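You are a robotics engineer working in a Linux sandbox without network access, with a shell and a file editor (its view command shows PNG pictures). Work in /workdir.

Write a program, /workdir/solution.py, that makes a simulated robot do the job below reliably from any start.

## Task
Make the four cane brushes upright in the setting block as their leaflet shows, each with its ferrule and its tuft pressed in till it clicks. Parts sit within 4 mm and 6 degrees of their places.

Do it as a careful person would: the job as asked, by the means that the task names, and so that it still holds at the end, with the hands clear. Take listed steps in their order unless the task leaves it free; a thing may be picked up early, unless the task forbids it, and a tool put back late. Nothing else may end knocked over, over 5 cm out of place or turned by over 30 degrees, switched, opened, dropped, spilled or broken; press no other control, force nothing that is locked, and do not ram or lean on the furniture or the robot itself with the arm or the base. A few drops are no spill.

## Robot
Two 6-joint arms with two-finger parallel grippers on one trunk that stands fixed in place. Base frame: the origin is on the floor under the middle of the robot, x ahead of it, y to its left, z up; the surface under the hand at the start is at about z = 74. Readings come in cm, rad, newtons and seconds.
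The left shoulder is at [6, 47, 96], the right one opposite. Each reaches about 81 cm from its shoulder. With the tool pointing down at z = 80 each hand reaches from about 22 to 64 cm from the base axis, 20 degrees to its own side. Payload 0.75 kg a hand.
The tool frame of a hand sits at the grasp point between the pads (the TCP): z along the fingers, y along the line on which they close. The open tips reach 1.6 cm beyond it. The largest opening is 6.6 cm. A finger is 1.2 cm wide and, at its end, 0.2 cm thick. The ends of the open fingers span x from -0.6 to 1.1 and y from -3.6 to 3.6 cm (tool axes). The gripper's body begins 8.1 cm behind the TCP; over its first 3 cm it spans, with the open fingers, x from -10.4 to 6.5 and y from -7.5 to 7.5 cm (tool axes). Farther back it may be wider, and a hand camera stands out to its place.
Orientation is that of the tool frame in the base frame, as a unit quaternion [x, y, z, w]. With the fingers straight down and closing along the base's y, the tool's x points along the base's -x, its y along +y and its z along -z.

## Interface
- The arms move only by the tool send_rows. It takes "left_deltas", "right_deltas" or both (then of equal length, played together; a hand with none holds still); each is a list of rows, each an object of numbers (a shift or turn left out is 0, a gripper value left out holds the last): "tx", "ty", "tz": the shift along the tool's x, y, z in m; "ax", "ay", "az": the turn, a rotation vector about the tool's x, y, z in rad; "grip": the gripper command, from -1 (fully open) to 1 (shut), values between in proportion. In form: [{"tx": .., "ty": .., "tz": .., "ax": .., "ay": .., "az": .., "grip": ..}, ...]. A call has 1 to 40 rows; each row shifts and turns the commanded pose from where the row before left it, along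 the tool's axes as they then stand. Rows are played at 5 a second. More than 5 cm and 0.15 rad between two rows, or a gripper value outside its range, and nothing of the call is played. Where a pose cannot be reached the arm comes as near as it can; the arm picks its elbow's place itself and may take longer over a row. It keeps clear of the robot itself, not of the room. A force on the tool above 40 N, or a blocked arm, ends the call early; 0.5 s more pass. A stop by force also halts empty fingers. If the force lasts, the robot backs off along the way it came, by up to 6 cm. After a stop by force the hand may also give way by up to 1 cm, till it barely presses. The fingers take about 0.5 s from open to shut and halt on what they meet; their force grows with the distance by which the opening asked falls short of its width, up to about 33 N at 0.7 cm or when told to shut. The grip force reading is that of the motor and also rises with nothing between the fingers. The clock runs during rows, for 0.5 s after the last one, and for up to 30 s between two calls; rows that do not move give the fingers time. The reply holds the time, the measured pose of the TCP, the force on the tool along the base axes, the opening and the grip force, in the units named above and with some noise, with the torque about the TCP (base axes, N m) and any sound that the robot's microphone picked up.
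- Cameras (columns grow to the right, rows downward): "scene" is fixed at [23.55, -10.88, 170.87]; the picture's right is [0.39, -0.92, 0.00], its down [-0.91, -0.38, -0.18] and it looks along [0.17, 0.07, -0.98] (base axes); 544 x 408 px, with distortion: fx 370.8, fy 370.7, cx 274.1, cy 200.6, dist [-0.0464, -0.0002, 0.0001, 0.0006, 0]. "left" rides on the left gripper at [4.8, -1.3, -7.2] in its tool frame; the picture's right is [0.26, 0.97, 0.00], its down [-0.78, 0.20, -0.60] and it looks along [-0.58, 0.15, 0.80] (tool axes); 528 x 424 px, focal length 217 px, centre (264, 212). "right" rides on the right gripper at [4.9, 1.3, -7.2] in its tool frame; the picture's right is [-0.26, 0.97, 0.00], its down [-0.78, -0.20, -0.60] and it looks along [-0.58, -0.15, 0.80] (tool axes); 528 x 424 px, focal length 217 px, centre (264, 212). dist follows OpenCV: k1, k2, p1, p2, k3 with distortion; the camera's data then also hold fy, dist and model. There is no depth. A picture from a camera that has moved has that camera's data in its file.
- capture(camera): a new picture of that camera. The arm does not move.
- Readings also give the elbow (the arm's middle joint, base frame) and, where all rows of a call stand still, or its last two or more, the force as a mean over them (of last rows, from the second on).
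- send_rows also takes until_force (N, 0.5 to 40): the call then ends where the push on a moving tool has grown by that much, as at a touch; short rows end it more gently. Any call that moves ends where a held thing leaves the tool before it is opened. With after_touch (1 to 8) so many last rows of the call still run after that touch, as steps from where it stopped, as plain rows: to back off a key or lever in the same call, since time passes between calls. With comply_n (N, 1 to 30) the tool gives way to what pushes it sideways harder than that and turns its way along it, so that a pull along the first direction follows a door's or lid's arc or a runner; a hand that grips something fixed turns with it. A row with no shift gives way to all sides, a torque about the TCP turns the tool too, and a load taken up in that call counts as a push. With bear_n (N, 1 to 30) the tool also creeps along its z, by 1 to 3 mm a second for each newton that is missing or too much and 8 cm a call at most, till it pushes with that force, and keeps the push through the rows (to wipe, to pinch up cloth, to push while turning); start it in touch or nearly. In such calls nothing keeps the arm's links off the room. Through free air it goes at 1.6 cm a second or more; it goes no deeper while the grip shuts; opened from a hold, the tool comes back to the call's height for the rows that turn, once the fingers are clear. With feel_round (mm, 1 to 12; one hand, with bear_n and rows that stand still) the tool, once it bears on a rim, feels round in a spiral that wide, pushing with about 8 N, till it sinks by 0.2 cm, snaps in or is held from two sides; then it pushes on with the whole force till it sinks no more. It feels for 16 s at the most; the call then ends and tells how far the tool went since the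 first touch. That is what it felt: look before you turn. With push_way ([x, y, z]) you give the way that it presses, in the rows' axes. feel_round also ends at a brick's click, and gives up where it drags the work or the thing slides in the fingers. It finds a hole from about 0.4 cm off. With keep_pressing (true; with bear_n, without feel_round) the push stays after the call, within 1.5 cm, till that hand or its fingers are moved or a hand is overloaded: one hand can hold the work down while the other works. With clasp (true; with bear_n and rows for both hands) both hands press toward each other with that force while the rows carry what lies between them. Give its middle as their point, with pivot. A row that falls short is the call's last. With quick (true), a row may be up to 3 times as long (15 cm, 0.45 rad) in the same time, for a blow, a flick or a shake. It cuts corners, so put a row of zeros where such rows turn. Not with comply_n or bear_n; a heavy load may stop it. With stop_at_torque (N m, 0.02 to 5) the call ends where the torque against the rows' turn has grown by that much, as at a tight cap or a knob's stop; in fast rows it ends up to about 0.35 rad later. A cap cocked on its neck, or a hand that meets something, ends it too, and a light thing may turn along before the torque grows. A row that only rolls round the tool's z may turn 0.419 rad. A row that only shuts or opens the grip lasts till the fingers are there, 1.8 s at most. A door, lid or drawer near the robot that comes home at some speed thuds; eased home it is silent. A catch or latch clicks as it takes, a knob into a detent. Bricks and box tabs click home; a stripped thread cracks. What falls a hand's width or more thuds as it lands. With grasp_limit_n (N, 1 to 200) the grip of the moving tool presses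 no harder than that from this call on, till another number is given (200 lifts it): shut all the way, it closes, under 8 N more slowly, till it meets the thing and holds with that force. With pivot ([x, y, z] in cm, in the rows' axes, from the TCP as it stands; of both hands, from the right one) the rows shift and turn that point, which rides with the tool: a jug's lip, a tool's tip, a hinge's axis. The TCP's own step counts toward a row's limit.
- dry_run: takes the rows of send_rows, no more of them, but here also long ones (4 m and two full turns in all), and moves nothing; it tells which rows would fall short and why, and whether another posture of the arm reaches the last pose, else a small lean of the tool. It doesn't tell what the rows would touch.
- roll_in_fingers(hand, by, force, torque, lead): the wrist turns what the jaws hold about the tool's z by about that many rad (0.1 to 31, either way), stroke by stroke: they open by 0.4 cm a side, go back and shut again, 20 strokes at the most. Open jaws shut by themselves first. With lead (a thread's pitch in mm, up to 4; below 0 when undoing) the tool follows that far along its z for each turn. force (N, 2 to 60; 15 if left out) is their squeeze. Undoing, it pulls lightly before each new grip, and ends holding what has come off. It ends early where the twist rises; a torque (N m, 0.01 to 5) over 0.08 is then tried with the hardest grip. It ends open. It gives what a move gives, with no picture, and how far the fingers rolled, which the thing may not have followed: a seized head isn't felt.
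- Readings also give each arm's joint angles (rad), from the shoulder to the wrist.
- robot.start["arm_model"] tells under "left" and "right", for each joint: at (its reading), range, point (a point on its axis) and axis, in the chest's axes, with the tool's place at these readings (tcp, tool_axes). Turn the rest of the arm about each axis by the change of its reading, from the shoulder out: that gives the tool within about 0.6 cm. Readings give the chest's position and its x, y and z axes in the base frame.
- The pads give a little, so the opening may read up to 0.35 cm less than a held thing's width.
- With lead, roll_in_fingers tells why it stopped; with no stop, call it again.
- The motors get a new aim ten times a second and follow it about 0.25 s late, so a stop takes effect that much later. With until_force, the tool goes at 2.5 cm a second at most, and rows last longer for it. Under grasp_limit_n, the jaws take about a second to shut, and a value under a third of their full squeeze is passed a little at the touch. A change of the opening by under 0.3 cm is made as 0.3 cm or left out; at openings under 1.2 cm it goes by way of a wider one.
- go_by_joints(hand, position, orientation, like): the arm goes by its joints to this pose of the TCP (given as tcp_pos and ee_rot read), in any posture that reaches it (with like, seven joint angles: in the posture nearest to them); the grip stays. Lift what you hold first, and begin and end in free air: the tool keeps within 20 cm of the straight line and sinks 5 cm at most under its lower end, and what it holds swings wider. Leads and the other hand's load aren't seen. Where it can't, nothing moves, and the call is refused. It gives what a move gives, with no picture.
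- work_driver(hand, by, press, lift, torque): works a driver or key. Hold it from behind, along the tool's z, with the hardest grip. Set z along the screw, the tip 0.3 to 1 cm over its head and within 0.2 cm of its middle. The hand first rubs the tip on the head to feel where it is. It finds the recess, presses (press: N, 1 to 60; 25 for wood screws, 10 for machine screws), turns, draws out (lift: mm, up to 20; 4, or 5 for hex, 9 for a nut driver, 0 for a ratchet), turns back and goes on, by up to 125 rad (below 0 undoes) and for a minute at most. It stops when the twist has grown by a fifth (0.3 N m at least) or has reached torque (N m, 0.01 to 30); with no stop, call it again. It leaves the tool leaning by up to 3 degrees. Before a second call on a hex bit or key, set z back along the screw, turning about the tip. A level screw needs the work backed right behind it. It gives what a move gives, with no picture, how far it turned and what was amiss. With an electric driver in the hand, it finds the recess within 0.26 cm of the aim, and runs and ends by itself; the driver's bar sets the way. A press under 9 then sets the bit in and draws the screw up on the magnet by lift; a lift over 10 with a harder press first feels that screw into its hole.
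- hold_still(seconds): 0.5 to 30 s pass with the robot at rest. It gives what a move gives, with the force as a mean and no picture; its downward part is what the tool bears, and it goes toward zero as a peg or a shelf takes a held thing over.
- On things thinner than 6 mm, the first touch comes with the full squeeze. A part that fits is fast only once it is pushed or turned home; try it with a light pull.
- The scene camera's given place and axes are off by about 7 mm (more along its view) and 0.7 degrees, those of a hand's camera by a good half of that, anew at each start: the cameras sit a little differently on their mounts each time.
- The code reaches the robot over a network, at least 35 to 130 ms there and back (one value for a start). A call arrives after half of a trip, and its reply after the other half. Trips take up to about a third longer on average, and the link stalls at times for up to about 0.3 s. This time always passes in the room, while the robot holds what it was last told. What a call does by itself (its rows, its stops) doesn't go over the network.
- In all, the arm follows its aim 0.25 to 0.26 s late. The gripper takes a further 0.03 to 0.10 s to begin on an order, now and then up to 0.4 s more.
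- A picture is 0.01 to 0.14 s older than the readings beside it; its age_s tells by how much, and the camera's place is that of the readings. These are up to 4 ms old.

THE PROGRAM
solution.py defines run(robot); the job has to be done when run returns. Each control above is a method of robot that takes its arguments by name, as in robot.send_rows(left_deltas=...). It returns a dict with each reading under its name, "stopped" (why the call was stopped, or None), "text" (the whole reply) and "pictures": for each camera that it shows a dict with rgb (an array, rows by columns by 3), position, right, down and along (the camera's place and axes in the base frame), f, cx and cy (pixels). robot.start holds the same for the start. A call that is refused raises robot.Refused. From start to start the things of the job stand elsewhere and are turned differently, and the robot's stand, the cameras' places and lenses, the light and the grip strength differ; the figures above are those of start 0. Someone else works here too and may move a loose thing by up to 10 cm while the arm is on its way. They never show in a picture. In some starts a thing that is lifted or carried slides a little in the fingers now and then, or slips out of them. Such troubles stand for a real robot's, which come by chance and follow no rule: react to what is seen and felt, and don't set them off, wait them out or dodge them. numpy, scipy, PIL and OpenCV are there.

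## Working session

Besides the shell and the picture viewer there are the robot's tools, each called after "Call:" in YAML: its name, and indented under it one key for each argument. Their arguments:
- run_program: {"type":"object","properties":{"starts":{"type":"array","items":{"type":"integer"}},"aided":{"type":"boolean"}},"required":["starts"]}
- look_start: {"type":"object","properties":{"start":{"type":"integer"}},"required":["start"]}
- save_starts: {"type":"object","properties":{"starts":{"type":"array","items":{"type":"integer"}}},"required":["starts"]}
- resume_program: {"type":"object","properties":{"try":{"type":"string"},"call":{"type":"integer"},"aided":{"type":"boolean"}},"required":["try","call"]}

Start 0 reads:
time_s: 0.0
left_tcp_pos: [37.95, 17.24, 97.79]
left_ee_rot: [0.002, 1.0, 0.007, -0.009]
left_ft_force: [0.1, 0.7, 0.3]
left_torque: [0.01, 0.0, 0.03]
left_finger_gap: 6.59
left_gripper_force: 0.0
left_joint angles: [0.749, 0.3, 0.0, 1.443, 0.002, 1.422, 0.744]
left_elbow: [16.59, 37.11, 122.91]
right_tcp_pos: [32.59, -13.59, 98.9]
right_ee_rot: [-0.002, 1.0, -0.009, -0.007]
right_ft_force: [-0.4, 0.3, 0.7]
right_torque: [0.0, -0.01, 0.01]
right_finger_gap: 6.59
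right_gripper_force: 0.1
right_joint angles: [0.899, 0.26, 0.0, 1.464, 0.0, 1.44, 0.894]
right_elbow: [14.4, -36.42, 123.5]
chest position: [0.01, -0.02, 95.99]
chest axes: [[1.0, 0.0, 0.0], [0.0, 1.0, 0.0], [0.0, 0.0, 1.0]]
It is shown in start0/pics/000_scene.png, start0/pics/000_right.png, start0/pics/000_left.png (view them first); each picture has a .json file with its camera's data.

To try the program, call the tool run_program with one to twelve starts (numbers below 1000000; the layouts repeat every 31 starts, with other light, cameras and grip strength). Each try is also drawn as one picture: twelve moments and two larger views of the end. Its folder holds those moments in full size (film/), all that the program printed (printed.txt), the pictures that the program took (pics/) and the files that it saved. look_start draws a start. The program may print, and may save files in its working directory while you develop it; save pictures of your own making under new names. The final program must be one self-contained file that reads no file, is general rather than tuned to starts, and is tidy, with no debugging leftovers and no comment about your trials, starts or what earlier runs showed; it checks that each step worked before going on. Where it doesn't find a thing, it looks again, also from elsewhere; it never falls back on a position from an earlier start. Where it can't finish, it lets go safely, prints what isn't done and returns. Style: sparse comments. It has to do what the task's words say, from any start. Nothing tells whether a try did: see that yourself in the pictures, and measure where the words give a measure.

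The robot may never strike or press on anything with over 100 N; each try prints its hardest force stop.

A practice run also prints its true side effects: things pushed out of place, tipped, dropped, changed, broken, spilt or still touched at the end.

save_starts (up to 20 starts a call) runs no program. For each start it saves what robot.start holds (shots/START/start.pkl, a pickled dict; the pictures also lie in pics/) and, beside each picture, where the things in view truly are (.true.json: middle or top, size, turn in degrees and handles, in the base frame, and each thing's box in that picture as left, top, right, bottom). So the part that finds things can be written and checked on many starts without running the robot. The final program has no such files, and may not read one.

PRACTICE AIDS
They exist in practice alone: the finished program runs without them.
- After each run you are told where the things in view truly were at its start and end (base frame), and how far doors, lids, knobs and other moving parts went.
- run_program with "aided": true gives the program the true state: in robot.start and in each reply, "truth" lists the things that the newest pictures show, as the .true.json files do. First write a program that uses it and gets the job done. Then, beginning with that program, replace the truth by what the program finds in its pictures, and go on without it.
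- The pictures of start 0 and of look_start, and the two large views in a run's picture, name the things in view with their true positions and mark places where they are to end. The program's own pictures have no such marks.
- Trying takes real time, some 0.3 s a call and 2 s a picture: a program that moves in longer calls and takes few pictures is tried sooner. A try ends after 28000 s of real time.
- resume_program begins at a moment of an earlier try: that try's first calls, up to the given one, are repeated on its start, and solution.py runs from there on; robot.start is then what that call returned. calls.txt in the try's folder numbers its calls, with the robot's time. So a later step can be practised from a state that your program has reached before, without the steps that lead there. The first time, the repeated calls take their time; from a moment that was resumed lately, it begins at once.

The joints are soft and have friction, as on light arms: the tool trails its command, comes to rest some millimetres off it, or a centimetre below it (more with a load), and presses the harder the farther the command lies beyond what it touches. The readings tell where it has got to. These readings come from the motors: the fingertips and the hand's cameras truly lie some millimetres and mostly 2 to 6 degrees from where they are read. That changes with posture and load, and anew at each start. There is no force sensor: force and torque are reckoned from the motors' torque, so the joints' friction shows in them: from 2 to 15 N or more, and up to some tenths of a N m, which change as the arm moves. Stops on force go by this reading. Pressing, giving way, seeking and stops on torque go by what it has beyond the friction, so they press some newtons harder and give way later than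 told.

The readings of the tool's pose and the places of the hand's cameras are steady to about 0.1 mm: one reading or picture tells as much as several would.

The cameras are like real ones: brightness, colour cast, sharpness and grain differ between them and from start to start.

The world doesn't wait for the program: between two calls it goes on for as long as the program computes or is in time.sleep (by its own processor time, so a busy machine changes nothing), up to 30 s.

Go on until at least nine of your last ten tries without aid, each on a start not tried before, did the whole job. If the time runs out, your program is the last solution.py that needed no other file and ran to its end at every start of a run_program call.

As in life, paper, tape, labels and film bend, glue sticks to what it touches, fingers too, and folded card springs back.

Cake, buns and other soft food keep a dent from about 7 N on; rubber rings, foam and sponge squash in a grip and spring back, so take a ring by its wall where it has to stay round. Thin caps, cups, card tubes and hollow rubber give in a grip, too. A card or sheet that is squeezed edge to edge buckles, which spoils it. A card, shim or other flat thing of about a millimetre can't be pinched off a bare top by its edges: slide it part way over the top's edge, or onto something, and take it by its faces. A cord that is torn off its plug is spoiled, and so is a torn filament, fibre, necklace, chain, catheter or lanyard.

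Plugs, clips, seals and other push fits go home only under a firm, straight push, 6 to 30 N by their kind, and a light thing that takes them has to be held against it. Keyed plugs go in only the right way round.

```bash
cd /workdir; ls -laR . | head -50; for f in start0/pics/*.json; do echo $f; cat $f; echo; done; nproc; free -g; python3 -c "import cv2, scipy, numpy, sys; print(cv2.__version__, scipy.__version__, numpy.__version__, sys.version)"; pip list 2>/dev/null
```

```text
.:
total 16
drwxr-xr-x  4 agent agent 4096 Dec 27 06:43 .
drwxr-xr-x 22 root  root  4096 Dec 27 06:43 ..
drwxr-xr-x  2 agent agent 4096 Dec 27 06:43 pics
drwxr-xr-x  3 agent agent 4096 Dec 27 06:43 start0

./pics:
total 8
drwxr-xr-x 2 agent agent 4096 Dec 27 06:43 .
drwxr-xr-x 4 agent agent 4096 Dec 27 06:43 ..

./start0:
total 12
drwxr-xr-x 3 agent agent 4096 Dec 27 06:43 .
drwxr-xr-x 4 agent agent 4096 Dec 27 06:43 ..
drwxr-xr-x 2 agent agent 4096 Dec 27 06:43 pics

./start0/pics:
total 916
drwxr-xr-x 2 agent agent   4096 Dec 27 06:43 .
drwxr-xr-x 3 agent agent   4096 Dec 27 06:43 ..
-rw-r--r-- 1 agent agent    195 Jan  1  1970 000_left.json
-rw-r--r-- 1 agent agent 304188 Jan  1  1970 000_left.png
-rw-r--r-- 1 agent agent    199 Jan  1  1970 000_right.json
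-rw-r--r-- 1 agent agent 263972 Jan  1  1970 000_right.png
-rw-r--r-- 1 agent agent    275 Jan  1  1970 000_scene.json
-rw-r--r-- 1 agent agent 340621 Jan  1  1970 000_scene.png
start0/pics/000_left.json
{"position": [33.27, 15.92, 105.14], "right": [-0.251, 0.9678, 0.0187], "down": [0.7874, 0.1929, 0.5855], "along": [0.5631, 0.1618, -0.8104], "f": 216.8, "cx": 264.0, "cy": 212.0, "age_s": 0.037}
start0/pics/000_right.json
{"position": [27.85, -12.25, 106.12], "right": [0.2527, 0.9674, -0.0201], "down": [0.7847, -0.1928, 0.5892], "along": [0.5661, -0.1647, -0.8077], "f": 216.8, "cx": 264.0, "cy": 212.0, "age_s": 0.045}
start0/pics/000_scene.json
{"position": [23.55, -10.88, 170.87], "right": [0.3861, -0.9224, 0.0], "down": [-0.9065, -0.3795, -0.1849], "along": [0.1705, 0.0714, -0.9828], "f": 370.8, "cx": 274.1, "cy": 200.6, "fy": 370.7, "dist": [-0.0464, -0.0002, 0.0001, 0.0006, 0], "model": "radial", "age_s": 0.07}
2
               total        used        free      shared  buff/cache   available
Mem:               3           0           3           0           0           3
Swap:              0           0           0
4.12.0 1.16.1 2.3.5 3.13.15 (main, Aug  5 2026, 12:25:43) [GCC 15.3.0]
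```

View /workdir/start0/pics/000_scene.png

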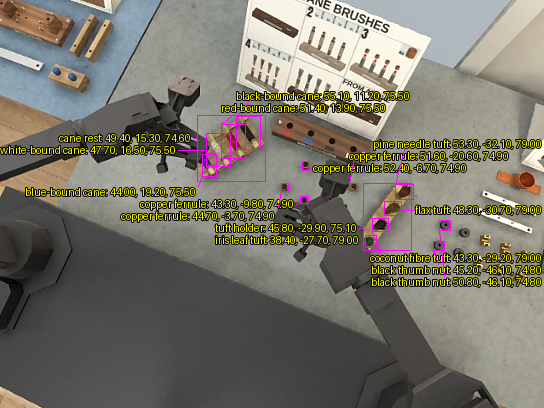

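View /workdir/start0/pics/000_right.png

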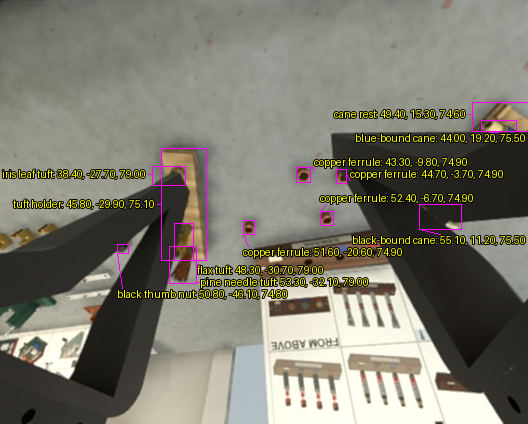

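View /workdir/start0/pics/000_left.png

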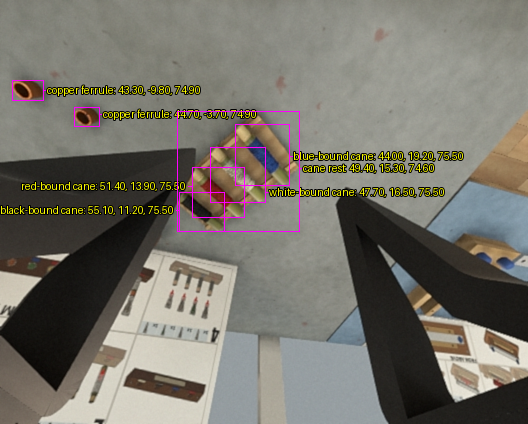

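Call:
save_starts:
  starts: [0,1,2,3,4,5,6,7,8,9,10,11,12,13,14,15,16,17,18,19]

```text
shots/0: start.pkl, pics/000_scene.true.json, pics/000_right.true.json, pics/000_left.true.json
shots/1: start.pkl, pics/000_scene.true.json, pics/000_right.true.json, pics/000_left.true.json
shots/2: start.pkl, pics/000_scene.true.json, pics/000_right.true.json, pics/000_left.true.json
shots/3: start.pkl, pics/000_scene.true.json, pics/000_right.true.json, pics/000_left.true.json
shots/4: start.pkl, pics/000_scene.true.json, pics/000_right.true.json, pics/000_left.true.json
shots/5: start.pkl, pics/000_scene.true.json, pics/000_right.true.json, pics/000_left.true.json
shots/6: start.pkl, pics/000_scene.true.json, pics/000_right.true.json, pics/000_left.true.json
shots/7: start.pkl, pics/000_scene.true.json, pics/000_right.true.json, pics/000_left.true.json
shots/8: start.pkl, pics/000_scene.true.json, pics/000_right.true.json, pics/000_left.true.json
shots/9: start.pkl, pics/000_scene.true.json, pics/000_right.true.json, pics/000_left.true.json
shots/10: start.pkl, pics/000_scene.true.json, pics/000_right.true.json, pics/000_left.true.json
shots/11: start.pkl, pics/000_scene.true.json, pics/000_right.true.json, pics/000_left.true.json
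shots/12: start.pkl, pics/000_scene.true.json, pics/000_right.true.json, pics/000_left.true.json
shots/13: start.pkl, pics/000_scene.true.json, pics/000_right.true.json, pics/000_left.true.json
shots/14: start.pkl, pics/000_scene.true.json, pics/000_right.true.json, pics/000_left.true.json
shots/15: start.pkl, pics/000_scene.true.json, pics/000_right.true.json, pics/000_left.true.json
shots/16: start.pkl, pics/000_scene.true.json, pics/000_right.true.json, pics/000_left.true.json
shots/17: start.pkl, pics/000_scene.true.json, pics/000_right.true.json, pics/000_left.true.json
shots/18: start.pkl, pics/000_scene.true.json, pics/000_right.true.json, pics/000_left.true.json
shots/19: start.pkl, pics/000_scene.true.json, pics/000_right.true.json, pics/000_left.true.json
```

Call:
save_starts:
  starts: [20,21,22,23,24,25,26,27,28,29,30]

```text
shots/20: start.pkl, pics/000_scene.true.json, pics/000_right.true.json, pics/000_left.true.json
shots/21: start.pkl, pics/000_scene.true.json, pics/000_right.true.json, pics/000_left.true.json
shots/22: start.pkl, pics/000_scene.true.json, pics/000_right.true.json, pics/000_left.true.json
shots/23: start.pkl, pics/000_scene.true.json, pics/000_right.true.json, pics/000_left.true.json
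shots/24: start.pkl, pics/000_scene.true.json, pics/000_right.true.json, pics/000_left.true.json
shots/25: start.pkl, pics/000_scene.true.json, pics/000_right.true.json, pics/000_left.true.json
shots/26: start.pkl, pics/000_scene.true.json, pics/000_right.true.json, pics/000_left.true.json
shots/27: start.pkl, pics/000_scene.true.json, pics/000_right.true.json, pics/000_left.true.json
shots/28: start.pkl, pics/000_scene.true.json, pics/000_right.true.json, pics/000_left.true.json
shots/29: start.pkl, pics/000_scene.true.json, pics/000_right.true.json, pics/000_left.true.json
shots/30: start.pkl, pics/000_scene.true.json, pics/000_right.true.json, pics/000_left.true.json
```

```bash
cd /workdir; ls shots/0 shots/0/pics; cat shots/0/pics/000_scene.true.json; python3 -c "
import pickle
s=pickle.load(open('shots/0/start.pkl','rb'))
for k,v in s.items():
    if k=='pictures':
        for c,p in v.items(): print(c,{a:(b if a!='rgb' else b.shape) for a,b in p.items()})
    else: print(k,':',v)
"
mkdir -p v; python3 -c "
import cv2
for c in ['scene','left','right']:
    im=cv2.imread(f'shots/0/pics/000_{c}.png'); cv2.imwrite(f'v/{c}.png',cv2.resize(im,None,fx=3,fy=3,interpolation=cv2.INTER_CUBIC))
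"
```

```text
shots/0:
pics
start.pkl

shots/0/pics:
000_left.json
000_left.png
000_left.true.json
000_right.json
000_right.png
000_right.true.json
000_scene.json
000_scene.png
000_scene.true.json
{"time_s": 0.0, "things": [{"name": "red-bound cane", "centre": [51.4, 13.9, 75.5], "size": [1.9, 1.9, 10.2], "yaw": 145.0, "tilt": 90, "foot_top_z": [74.3, 76.7], "box": [221, 124, 245, 158]}, {"name": "copper ferrule", "centre": [52.4, -6.7, 74.9], "size": [1.9, 1.9, 1.8], "yaw": -75.0, "tilt": 0, "foot_top_z": [74.0, 75.8], "box": [302, 161, 309, 170]}, {"name": "blue-bound cane", "centre": [44.0, 19.2, 75.5], "size": [1.9, 1.9, 10.2], "yaw": 145.0, "tilt": 90, "foot_top_z": [74.3, 76.7], "box": [202, 154, 216, 176]}, {"name": "copper ferrule", "centre": [43.3, -9.8, 74.9], "size": [1.9, 1.9, 1.8], "yaw": -88.0, "tilt": 0, "foot_top_z": [74.0, 75.8], "box": [300, 196, 308, 203]}, {"name": "black-bound cane", "centre": [55.1, 11.2, 75.5], "size": [1.9, 1.9, 10.2], "yaw": 145.0, "tilt": 90, "foot_top_z": [74.3, 76.7], "box": [236, 116, 260, 149]}, {"name": "copper ferrule", "centre": [44.7, -3.7, 74.9], "size": [1.9, 1.9, 1.8], "yaw": -127.0, "tilt": 0, "foot_top_z": [74.0, 75.8], "box": [281, 183, 288, 191]}, {"name": "white-bound cane", "centre": [47.7, 16.5, 75.5], "size": [1.9, 1.9, 10.2], "yaw": 145.0, "tilt": 90, "foot_top_z": [74.3, 76.7], "box": [206, 133, 230, 166]}, {"name": "copper ferrule", "centre": [51.6, -20.6, 74.9], "size": [1.9, 1.9, 1.8], "yaw": -80.0, "tilt": 0, "foot_top_z": [74.0, 75.8], "box": [349, 183, 357, 191]}, {"name": "flax tuft", "centre": [48.3, -30.7, 79.0], "size": [2.8, 2.8, 8.5], "yaw": -106.0, "tilt": 0, "foot_top_z": [74.8, 83.3], "box": [384, 201, 401, 215]}, {"name": "iris leaf tuft", "centre": [38.4, -27.7, 79.0], "size": [2.8, 2.8, 8.5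], "yaw": -106.0, "tilt": 0, "foot_top_z": [74.8, 83.3], "box": [365, 235, 376, 247]}, {"name": "pine needle tuft", "centre": [53.3, -32.1, 79.0], "size": [2.8, 2.8, 8.5], "yaw": -106.0, "tilt": 0, "foot_top_z": [74.8, 83.3], "box": [395, 184, 413, 199]}, {"name": "coconut fibre tuft", "centre": [43.3, -29.2, 79.0], "size": [2.8, 2.8, 8.5], "yaw": -106.0, "tilt": 0, "foot_top_z": [74.8, 83.3], "box": [372, 218, 388, 231]}, {"name": "cane rest", "centre": [49.4, 15.3, 74.6], "size": [10.0, 19.0, 1.2], "yaw": -126.0, "tilt": 0, "foot_top_z": [74.0, 75.2], "box": [197, 115, 265, 181]}, {"name": "tuft holder", "centre": [45.8, -29.9, 75.1], "size": [4.4, 21.0, 2.2], "yaw": -106.0, "tilt": 0, "foot_top_z": [74.0, 76.2], "box": [363, 183, 411, 250]}, {"name": "black thumb nut", "centre": [45.2, -46.1, 74.8], "size": [2.4, 2.4, 1.6], "yaw": -90.0, "tilt": 0, "foot_top_z": [74.0, 75.6], "box": [433, 241, 444, 250]}, {"name": "black thumb nut", "centre": [50.8, -46.1, 74.8], "size": [2.4, 2.4, 1.6], "yaw": -90.0, "tilt": 0, "foot_top_z": [74.0, 75.6], "box": [439, 220, 450, 230]}]}stopped : None
text : time_s: 0.0
left_tcp_pos: [37.95, 17.24, 97.79]
left_ee_rot: [0.002, 1.0, 0.007, -0.009]
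left_ft_force: [0.1, 0.7, 0.3]
left_torque: [0.01, 0.0, 0.03]
left_finger_gap: 6.59
left_gripper_force: 0.0
left_joint angles: [0.749, 0.3, 0.0, 1.443, 0.002, 1.422, 0.744]
left_elbow: [16.59, 37.11, 122.91]
right_tcp_pos: [32.59, -13.59, 98.9]
right_ee_rot: [-0.002, 1.0, -0.009, -0.007]
right_ft_force: [-0.4, 0.3, 0.7]
right_torque: [0.0, -0.01, 0.01]
right_finger_gap: 6.59
right_gripper_force: 0.1
right_joint angles: [0.899, 0.26, 0.0, 1.464, 0.0, 1.44, 0.894]
right_elbow: [14.4, -36.42, 123.5]
chest position: [0.01, -0.02, 95.99]
chest axes: [[1.0, 0.0, 0.0], [0.0, 1.0, 0.0], [0.0, 0.0, 1.0]]
time_s : 0.0
left_tcp_pos : [37.95, 17.24, 97.79]
left_ee_rot : [0.002, 1.0, 0.007, -0.009]
left_ft_force : [0.1, 0.7, 0.3]
left_torque : [0.01, 0.0, 0.03]
left_finger_gap : 6.59
left_gripper_force : 0.0
left_joint angles : [0.749, 0.3, 0.0, 1.443, 0.002, 1.422, 0.744]
left_elbow : [16.59, 37.11, 122.91]
right_tcp_pos : [32.59, -13.59, 98.9]
right_ee_rot : [-0.002, 1.0, -0.009, -0.007]
right_ft_force : [-0.4, 0.3, 0.7]
right_torque : [0.0, -0.01, 0.01]
right_finger_gap : 6.59
right_gripper_force : 0.1
right_joint angles : [0.899, 0.26, 0.0, 1.464, 0.0, 1.44, 0.894]
right_elbow : [14.4, -36.42, 123.5]
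chest position : [0.01, -0.02, 95.99]
chest axes : [[1.0, 0.0, 0.0], [0.0, 1.0, 0.0], [0.0, 0.0, 1.0]]
scene {'position': array([ 23.55, -10.88, 170.87]), 'right': array([ 0.3861, -0.9224,  0.    ]), 'down': array([-0.9065, -0.3795, -0.1849]), 'along': array([ 0.1705,  0.0714, -0.9828]), 'f': 370.8, 'cx': 274.1, 'cy': 200.6, 'fy': 370.7, 'dist': array([-0.0464, -0.0002,  0.0001,  0.0006,  0.    ]), 'model': 'radial', 'age_s': 0.07, 'rgb': (408, 544, 3)}
right {'position': array([ 27.85, -12.25, 106.12]), 'right': array([ 0.2527,  0.9674, -0.0201]), 'down': array([ 0.7847, -0.1928,  0.5892]), 'along': array([ 0.5661, -0.1647, -0.8077]), 'f': 216.8, 'cx': 264.0, 'cy': 212.0, 'age_s': 0.045, 'rgb': (424, 528, 3)}
left {'position': array([ 33.27,  15.92, 105.14]), 'right': array([-0.251 ,  0.9678,  0.0187]), 'down': array([0.7874, 0.1929, 0.5855]), 'along': array([ 0.5631,  0.1618, -0.8104]), 'f': 216.8, 'cx': 264.0, 'cy': 212.0, 'age_s': 0.037, 'rgb': (424, 528, 3)}
arm_model : {'left': {'at': [0.74962, 0.29967, 0.0, 1.44269, 0.00175, 1.42192, 0.74421], 'range': [[-3.05433, 3.05433], [-1.81514, 1.22173], [0.0, 0.0], [0.03491, 3.10669], [-3.05433, 3.05433], [-1.8326, 2.19911], [-3.05433, 3.05433]], 'point': [[6.0, 47.0, -4.8], [6.0, 47.0, 0.0], [6.0, 47.0, 0.0], [16.65, 37.09, 26.91], [31.07, 23.66, 23.49], [38.28, 16.95, 21.78], [38.1, 17.1, 11.31]], 'axis': [[0.0, 0.0, -1.0], [0.6814, 0.7319, 0.0], [0.0, 0.0, 0.0], [0.6814, 0.7319, 0.0], [-0.7212, 0.6714, 0.1707], [0.6811, 0.7321, -0.0017], [0.0178, -0.0143, 0.9997]], 'slides': [False, False, False, False, False, False, False], 'tcp': [37.94, 17.23, 1.81], 'tool_axes': [[-0.9998, 0.0042, 0.0171], [0.0045, 0.9999, 0.0142], [-0.017, 0.0143, -0.9998]]}, 'right': {'at': [0.89884, 0.26058, 0.0, 1.46398, 0.0, 1.43955, 0.89378],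 'range': [[-3.05433, 3.05433], [-1.81514, 1.22173], [0.0, 0.0], [0.03491, 3.10669], [-3.05433, 3.05433], [-1.8326, 2.19911], [-3.05433, 3.05433]], 'point': [[6.0, -47.0, -4.81], [6.0, -47.0, 0.0], [6.0, -47.0, 0.0], [14.39, -36.45, 27.45], [26.7, -20.98, 24.39], [32.85, -13.25, 22.86], [32.7, -13.43, 12.39]], 'axis': [[0.0, 0.0, 1.0], [-0.7826, 0.6225, 0.0], [0.0, 0.0, 0.0], [-0.7826, 0.6225, 0.0], [0.6151, 0.7734, -0.1531], [-0.7826, 0.6225, 0.0], [-0.014, -0.0176, -0.9997]], 'slides': [False, False, False, False, False, False, False], 'tcp': [32.58, -13.6, 2.89], 'tool_axes': [[-0.9999, -0.0042, 0.0132], [-0.0044, 0.9998, -0.0175], [-0.0132, -0.0176, -0.9998]]}}
```

View /workdir/v/scene.png

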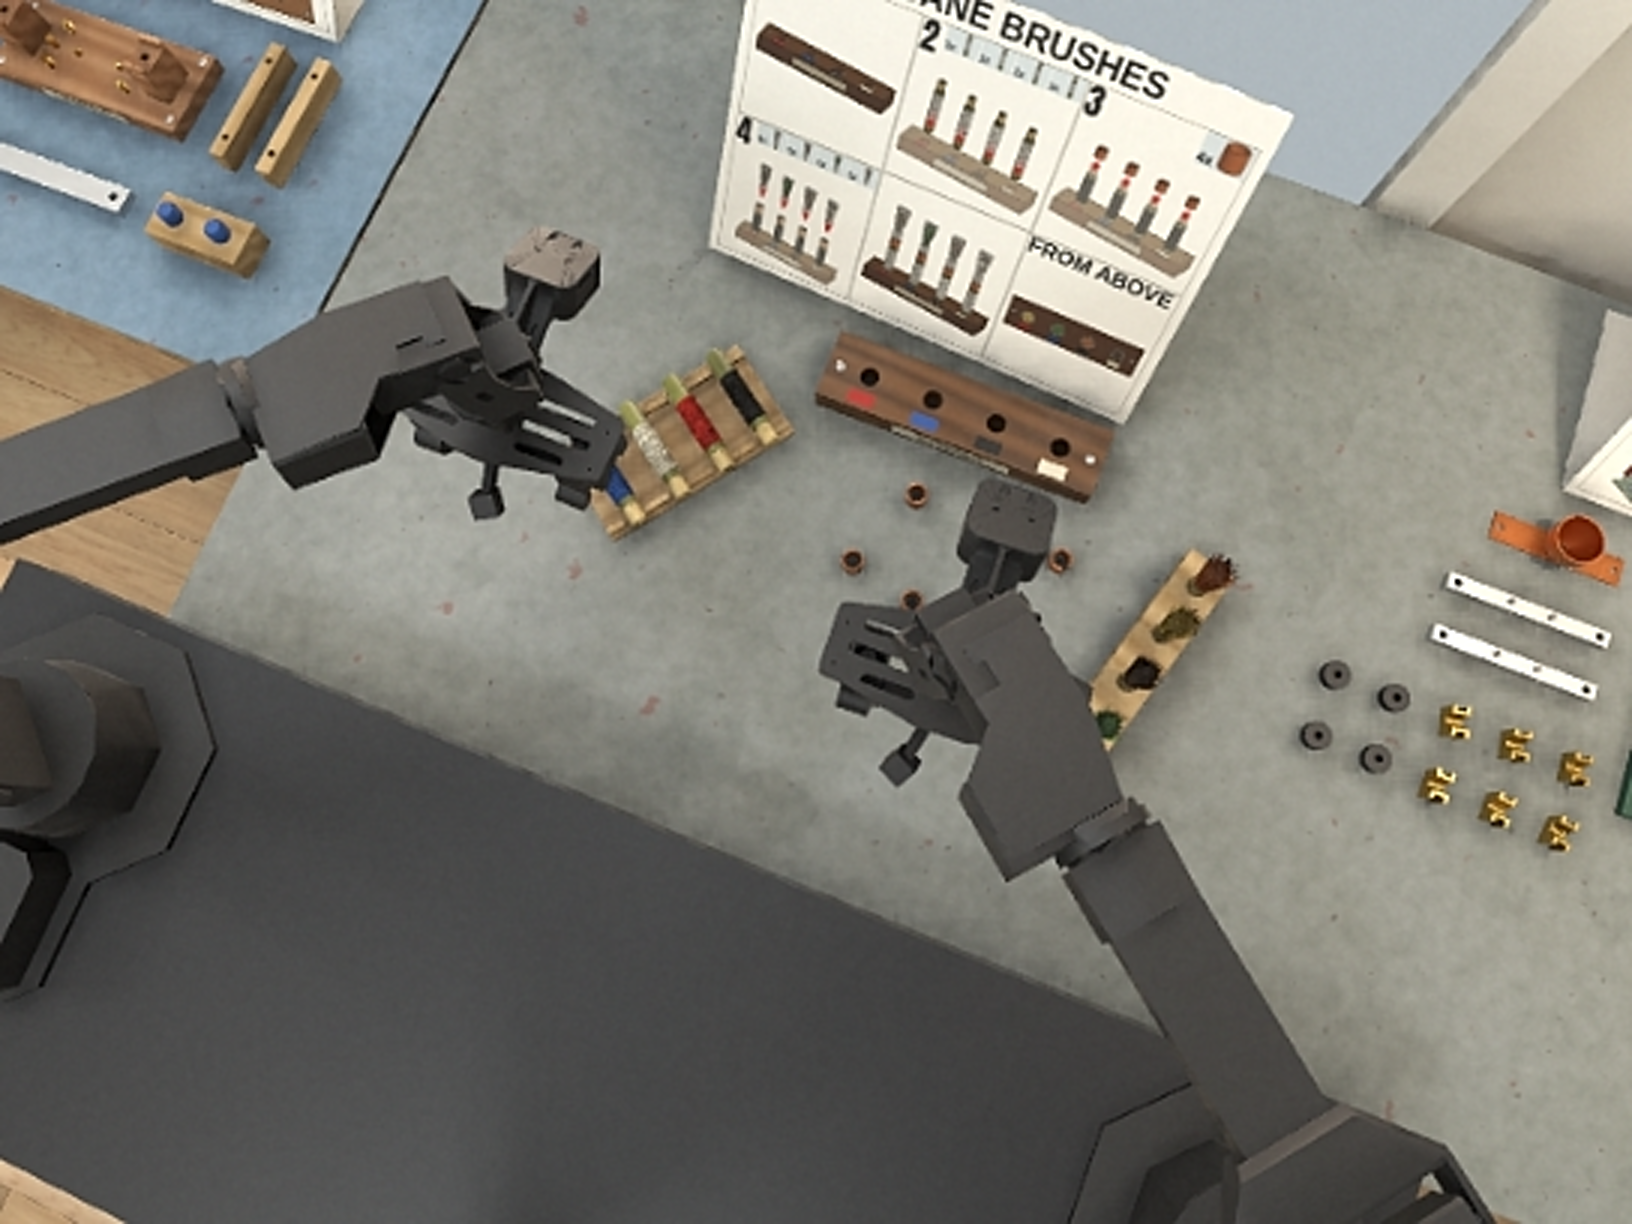

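```bash
cd /workdir; python3 -c "
import cv2, numpy as np
for g in range(4):
    ims=[]
    for s in range(g*9,g*9+9):
        if s<31:
            im=cv2.imread(f'shots/{s}/pics/000_scene.png')
            cv2.putText(im,str(s),(5,400),0,1,(0,255,255),2)
        else: im=np.zeros_like(im)
        ims.append(im)
    M=np.vstack([np.hstack(ims[i*3:i*3+3]) for i in range(3)])
    cv2.imwrite(f'v/all{g}.png',M)
"
python3 -c "
import json,pickle
for s in range(31):
    t=json.load(open(f'shots/{s}/pics/000_scene.true.json'))['things']
    st=pickle.load(open(f'shots/{s}/start.pkl','rb'))
    print(s, st['pictures']['scene']['position'], st['pictures']['scene']['f'],st['left_tcp_pos'],st['right_tcp_pos'],st['chest position'])
    print('   ',[(x['name'][:9],x['centre'],x['yaw']) for x in t if x['name'] in('cane rest','tuft holder')], sorted(set(x['name'] for x in t if not any(k in x['name'] for k in ['cane','ferrule','tuft']))))
"
```

```text
0 [ 23.55 -10.88 170.87] 370.8 [37.95, 17.24, 97.79] [32.59, -13.59, 98.9] [0.01, -0.02, 95.99]
    [('cane rest', [49.4, 15.3, 74.6], -126.0), ('tuft hold', [45.8, -29.9, 75.1], -106.0)] ['black thumb nut']
1 [ 35.31  28.36 168.59] 487.0 [27.71, 8.49, 105.54] [36.56, -20.17, 104.24] [-0.0, -0.01, 96.02]
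    [('tuft hold', [44.9, -28.7, 75.1], -80.0), ('cane rest', [51.8, 15.9, 74.6], -103.0)] ['black thumb nut']
2 [ 26.38 -12.19 172.25] 402.7 [33.13, 12.39, 104.73] [31.72, -15.58, 104.68] [-0.0, -0.01, 96.01]
    [('cane rest', [47.1, 14.2, 74.6], -110.0), ('tuft hold', [52.4, -30.7, 75.1], -113.0)] ['black thumb nut']
3 [ 28.29  20.38 169.12] 511.7 [26.89, 10.8, 106.5] [40.8, -26.83, 100.76] [-0.0, -0.0, 96.01]
    [('tuft hold', [59.4, -33.3, 75.1], -111.0)] ['black thumb nut']
4 [ 28.53  18.37 167.29] 496.3 [27.55, 8.78, 105.91] [36.71, -19.91, 98.32] [0.01, -0.0, 96.0]
    [('tuft hold', [48.9, -25.7, 75.1], -107.0), ('cane rest', [51.1, 15.3, 74.6], -95.0)] ['black thumb nut']
5 [ 31.99  14.12 173.73] 440.3 [30.89, 17.26, 104.98] [37.73, -17.89, 98.44] [-0.0, 0.0, 96.0]
    [('tuft hold', [42.8, -25.8, 75.1], -97.0), ('cane rest', [51.6, 16.2, 74.6], -80.0)] ['black thumb nut']
6 [ 34.25  26.28 169.15] 466.2 [31.45, 16.29, 103.17] [26.28, -11.99, 106.57] [-0.01, -0.01, 96.01]
    [('cane rest', [54.5, 19.1, 74.6], -83.0), ('tuft hold', [42.4, -25.6, 75.1], -110.0)] []
7 [ 11.23 -22.52 208.06] 521.9 [27.23, 9.76, 105.69] [31.88, -15.33, 103.89] [0.01, 0.01, 95.99]
    [('tuft hold', [44.9, -27.9, 75.1], -67.0), ('cane rest', [45.0, 14.8, 74.6], -100.0)] ['black thumb nut']
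8 [ 28.57  -0.61 176.29] 411.3 [31.88, 15.46, 105.99] [26.86, -10.67, 107.32] [0.0, 0.01, 96.0]
    [('cane rest', [47.8, 14.9, 74.6], -113.0)] []
9 [ 26.77 -21.47 167.97] 490.5 [34.02, 9.49, 103.62] [32.62, -13.39, 99.35] [-0.01, -0.0, 96.0]
    [('cane rest', [50.3, 16.4, 74.6], -113.0), ('tuft hold', [54.4, -29.8, 75.1], -94.0)] ['black thumb nut']
10 [ 16.47  -6.8  209.52] 528.4 [32.18, 14.72, 101.71] [32.46, -13.82, 101.59] [-0.01, -0.01, 95.98]
    [('tuft hold', [44.2, -29.4, 75.1], -102.0), ('cane rest', [53.0, 14.3, 74.6], -55.0)] ['black thumb nut']
11 [ 30.67 -17.42 175.55] 359.5 [33.51, 11.23, 101.69] [32.15, -14.73, 104.21] [0.01, -0.01, 96.0]
    [('cane rest', [46.9, 16.0, 74.6], -84.0), ('tuft hold', [44.4, -23.2, 75.1], -78.0)] ['black thumb nut']
12 [ 33.31  24.81 165.87] 424.4 [32.81, 13.2, 99.0] [32.78, -13.09, 102.49] [0.01, 0.01, 96.02]
    [('cane rest', [53.7, 15.4, 74.6], -63.0), ('tuft hold', [52.3, -27.8, 75.1], -77.0)] ['black thumb nut']
13 [ 28.89  -6.11 173.25] 457.2 [32.93, 12.85, 104.73] [32.81, -12.93, 100.73] [-0.0, 0.01, 95.99]
    [('tuft hold', [53.0, -25.3, 75.1], -88.0), ('cane rest', [53.7, 19.5, 74.6], -71.0)] ['black thumb nut']
14 [ 25.78  19.7  164.59] 480.4 [31.85, 15.5, 105.71] [40.33, -19.63, 97.71] [0.01, -0.01, 96.0]
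    [('tuft hold', [57.3, -26.6, 75.1], -99.0), ('cane rest', [52.3, 14.9, 74.6], -62.0)] ['black thumb nut']
15 [ 28.16   9.63 168.3 ] 470.6 [33.94, 9.54, 99.04] [35.89, -21.4, 104.17] [0.01, -0.01, 95.99]
    [('cane rest', [50.3, 12.8, 74.6], -126.0), ('tuft hold', [53.2, -29.3, 75.1], -109.0)] ['black thumb nut']
16 [ 1.0000e-01 -7.2950e+01  1.8081e+02] 528.4 [39.23, 14.18, 95.53] [35.72, -21.64, 101.93] [-0.0, 0.01, 95.99]
    [('cane rest', [43.7, 13.6, 74.6], -55.0), ('tuft hold', [43.2, -28.6, 75.1], -63.0)] ['black thumb nut']
17 [ 29.67  -4.17 171.55] 468.1 [34.19, 8.88, 101.63] [31.46, -16.06, 104.98] [-0.01, -0.01, 96.0]
    [('cane rest', [50.4, 11.3, 74.6], -81.0), ('tuft hold', [52.9, -32.8, 75.1], -107.0)] ['black thumb nut']
18 [ 30.83   1.12 172.15] 429.5 [27.55, 8.78, 107.74] [31.85, -15.39, 103.61] [0.0, -0.01, 96.0]
    [('tuft hold', [49.9, -31.0, 75.1], -112.0)] ['black thumb nut']
19 [ 26.76 -25.17 174.  ] 441.8 [27.57, 8.79, 106.18] [37.16, -19.03, 101.76] [0.0, -0.01, 96.0]
    [('tuft hold', [52.9, -30.4, 75.1], -121.0), ('cane rest', [51.9, 16.3, 74.6], -88.0)] ['black thumb nut']
20 [ 33.59   2.87 173.21] 503.3 [28.02, 7.43, 107.44] [32.58, -13.62, 99.35] [0.01, 0.02, 95.99]
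    [('tuft hold', [47.4, -27.1, 75.1], -123.0), ('cane rest', [49.6, 11.4, 74.6], -71.0)] ['black thumb nut']
21 [ 20.87 -36.51 185.51] 528.4 [32.82, 13.18, 105.03] [30.01, -73.94, 97.14] [0.0, 0.0, 96.02]
    [('cane rest', [46.1, 12.3, 74.6], -65.0)] ['brass bearing block']
22 [ 16.59 -38.32 182.46] 528.4 [33.44, 11.29, 99.36] [30.98, -73.18, 99.77] [0.01, 0.01, 95.99]
    [('cane rest', [51.7, 13.4, 74.6], -78.0)] ['brass bearing block']
23 [ 23.82  -4.81 173.4 ] 528.4 [27.97, 7.58, 105.71] [26.15, -12.44, 107.88] [-0.0, -0.01, 96.0]
    [('cane rest', [54.0, 18.7, 74.6], -109.0), ('tuft hold', [48.7, -32.0, 75.1], -104.0)] []
24 [ 17.08 -39.29 202.07] 528.4 [34.07, 9.31, 101.96] [38.63, -15.67, 97.75] [0.01, 0.01, 96.0]
    [('tuft hold', [44.4, -25.4, 75.1], -89.0), ('cane rest', [43.0, 12.0, 74.6], -79.0)] ['black thumb nut']
25 [ 23.72 -18.47 176.37] 528.4 [33.57, 11.04, 97.96] [32.62, -13.54, 104.79] [0.01, -0.01, 96.0]
    [('cane rest', [53.0, 15.7, 74.6], -108.0), ('tuft hold', [50.0, -33.1, 75.1], -63.0)] []
26 [ 32.22   6.95 168.78] 512.8 [33.38, 11.56, 104.54] [37.41, -18.48, 100.11] [-0.01, 0.0, 96.0]
    [('tuft hold', [54.0, -27.8, 75.1], -125.0), ('cane rest', [53.2, 15.8, 74.6], -74.0)] ['black thumb nut']
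27 [ 20.39  -6.53 172.24] 461.9 [32.48, 13.86, 100.52] [32.86, -12.77, 103.81] [0.0, -0.0, 96.02]
    [('cane rest', [47.7, 14.2, 74.6], -77.0), ('tuft hold', [50.3, -30.1, 75.1], -79.0)] []
28 [  8.72 -37.87 181.48] 528.4 [27.31, 9.57, 107.7] [30.57, -73.69, 104.71] [0.02, 0.01, 95.99]
    [] ['brass bearing block']
29 [ 30.86   5.44 174.56] 528.4 [27.13, 10.15, 107.41] [33.07, -12.39, 104.45] [-0.03, 0.01, 95.98]
    [('tuft hold', [52.7, -33.8, 75.1], -63.0), ('cane rest', [52.0, 13.9, 74.6], -91.0)] []
30 [ 18.6   -4.85 173.67] 480.5 [32.0, 14.94, 100.5] [26.94, -10.55, 106.34] [-0.0, 0.0, 96.0]
    [('cane rest', [45.3, 12.7, 74.6], -87.0)] []
```

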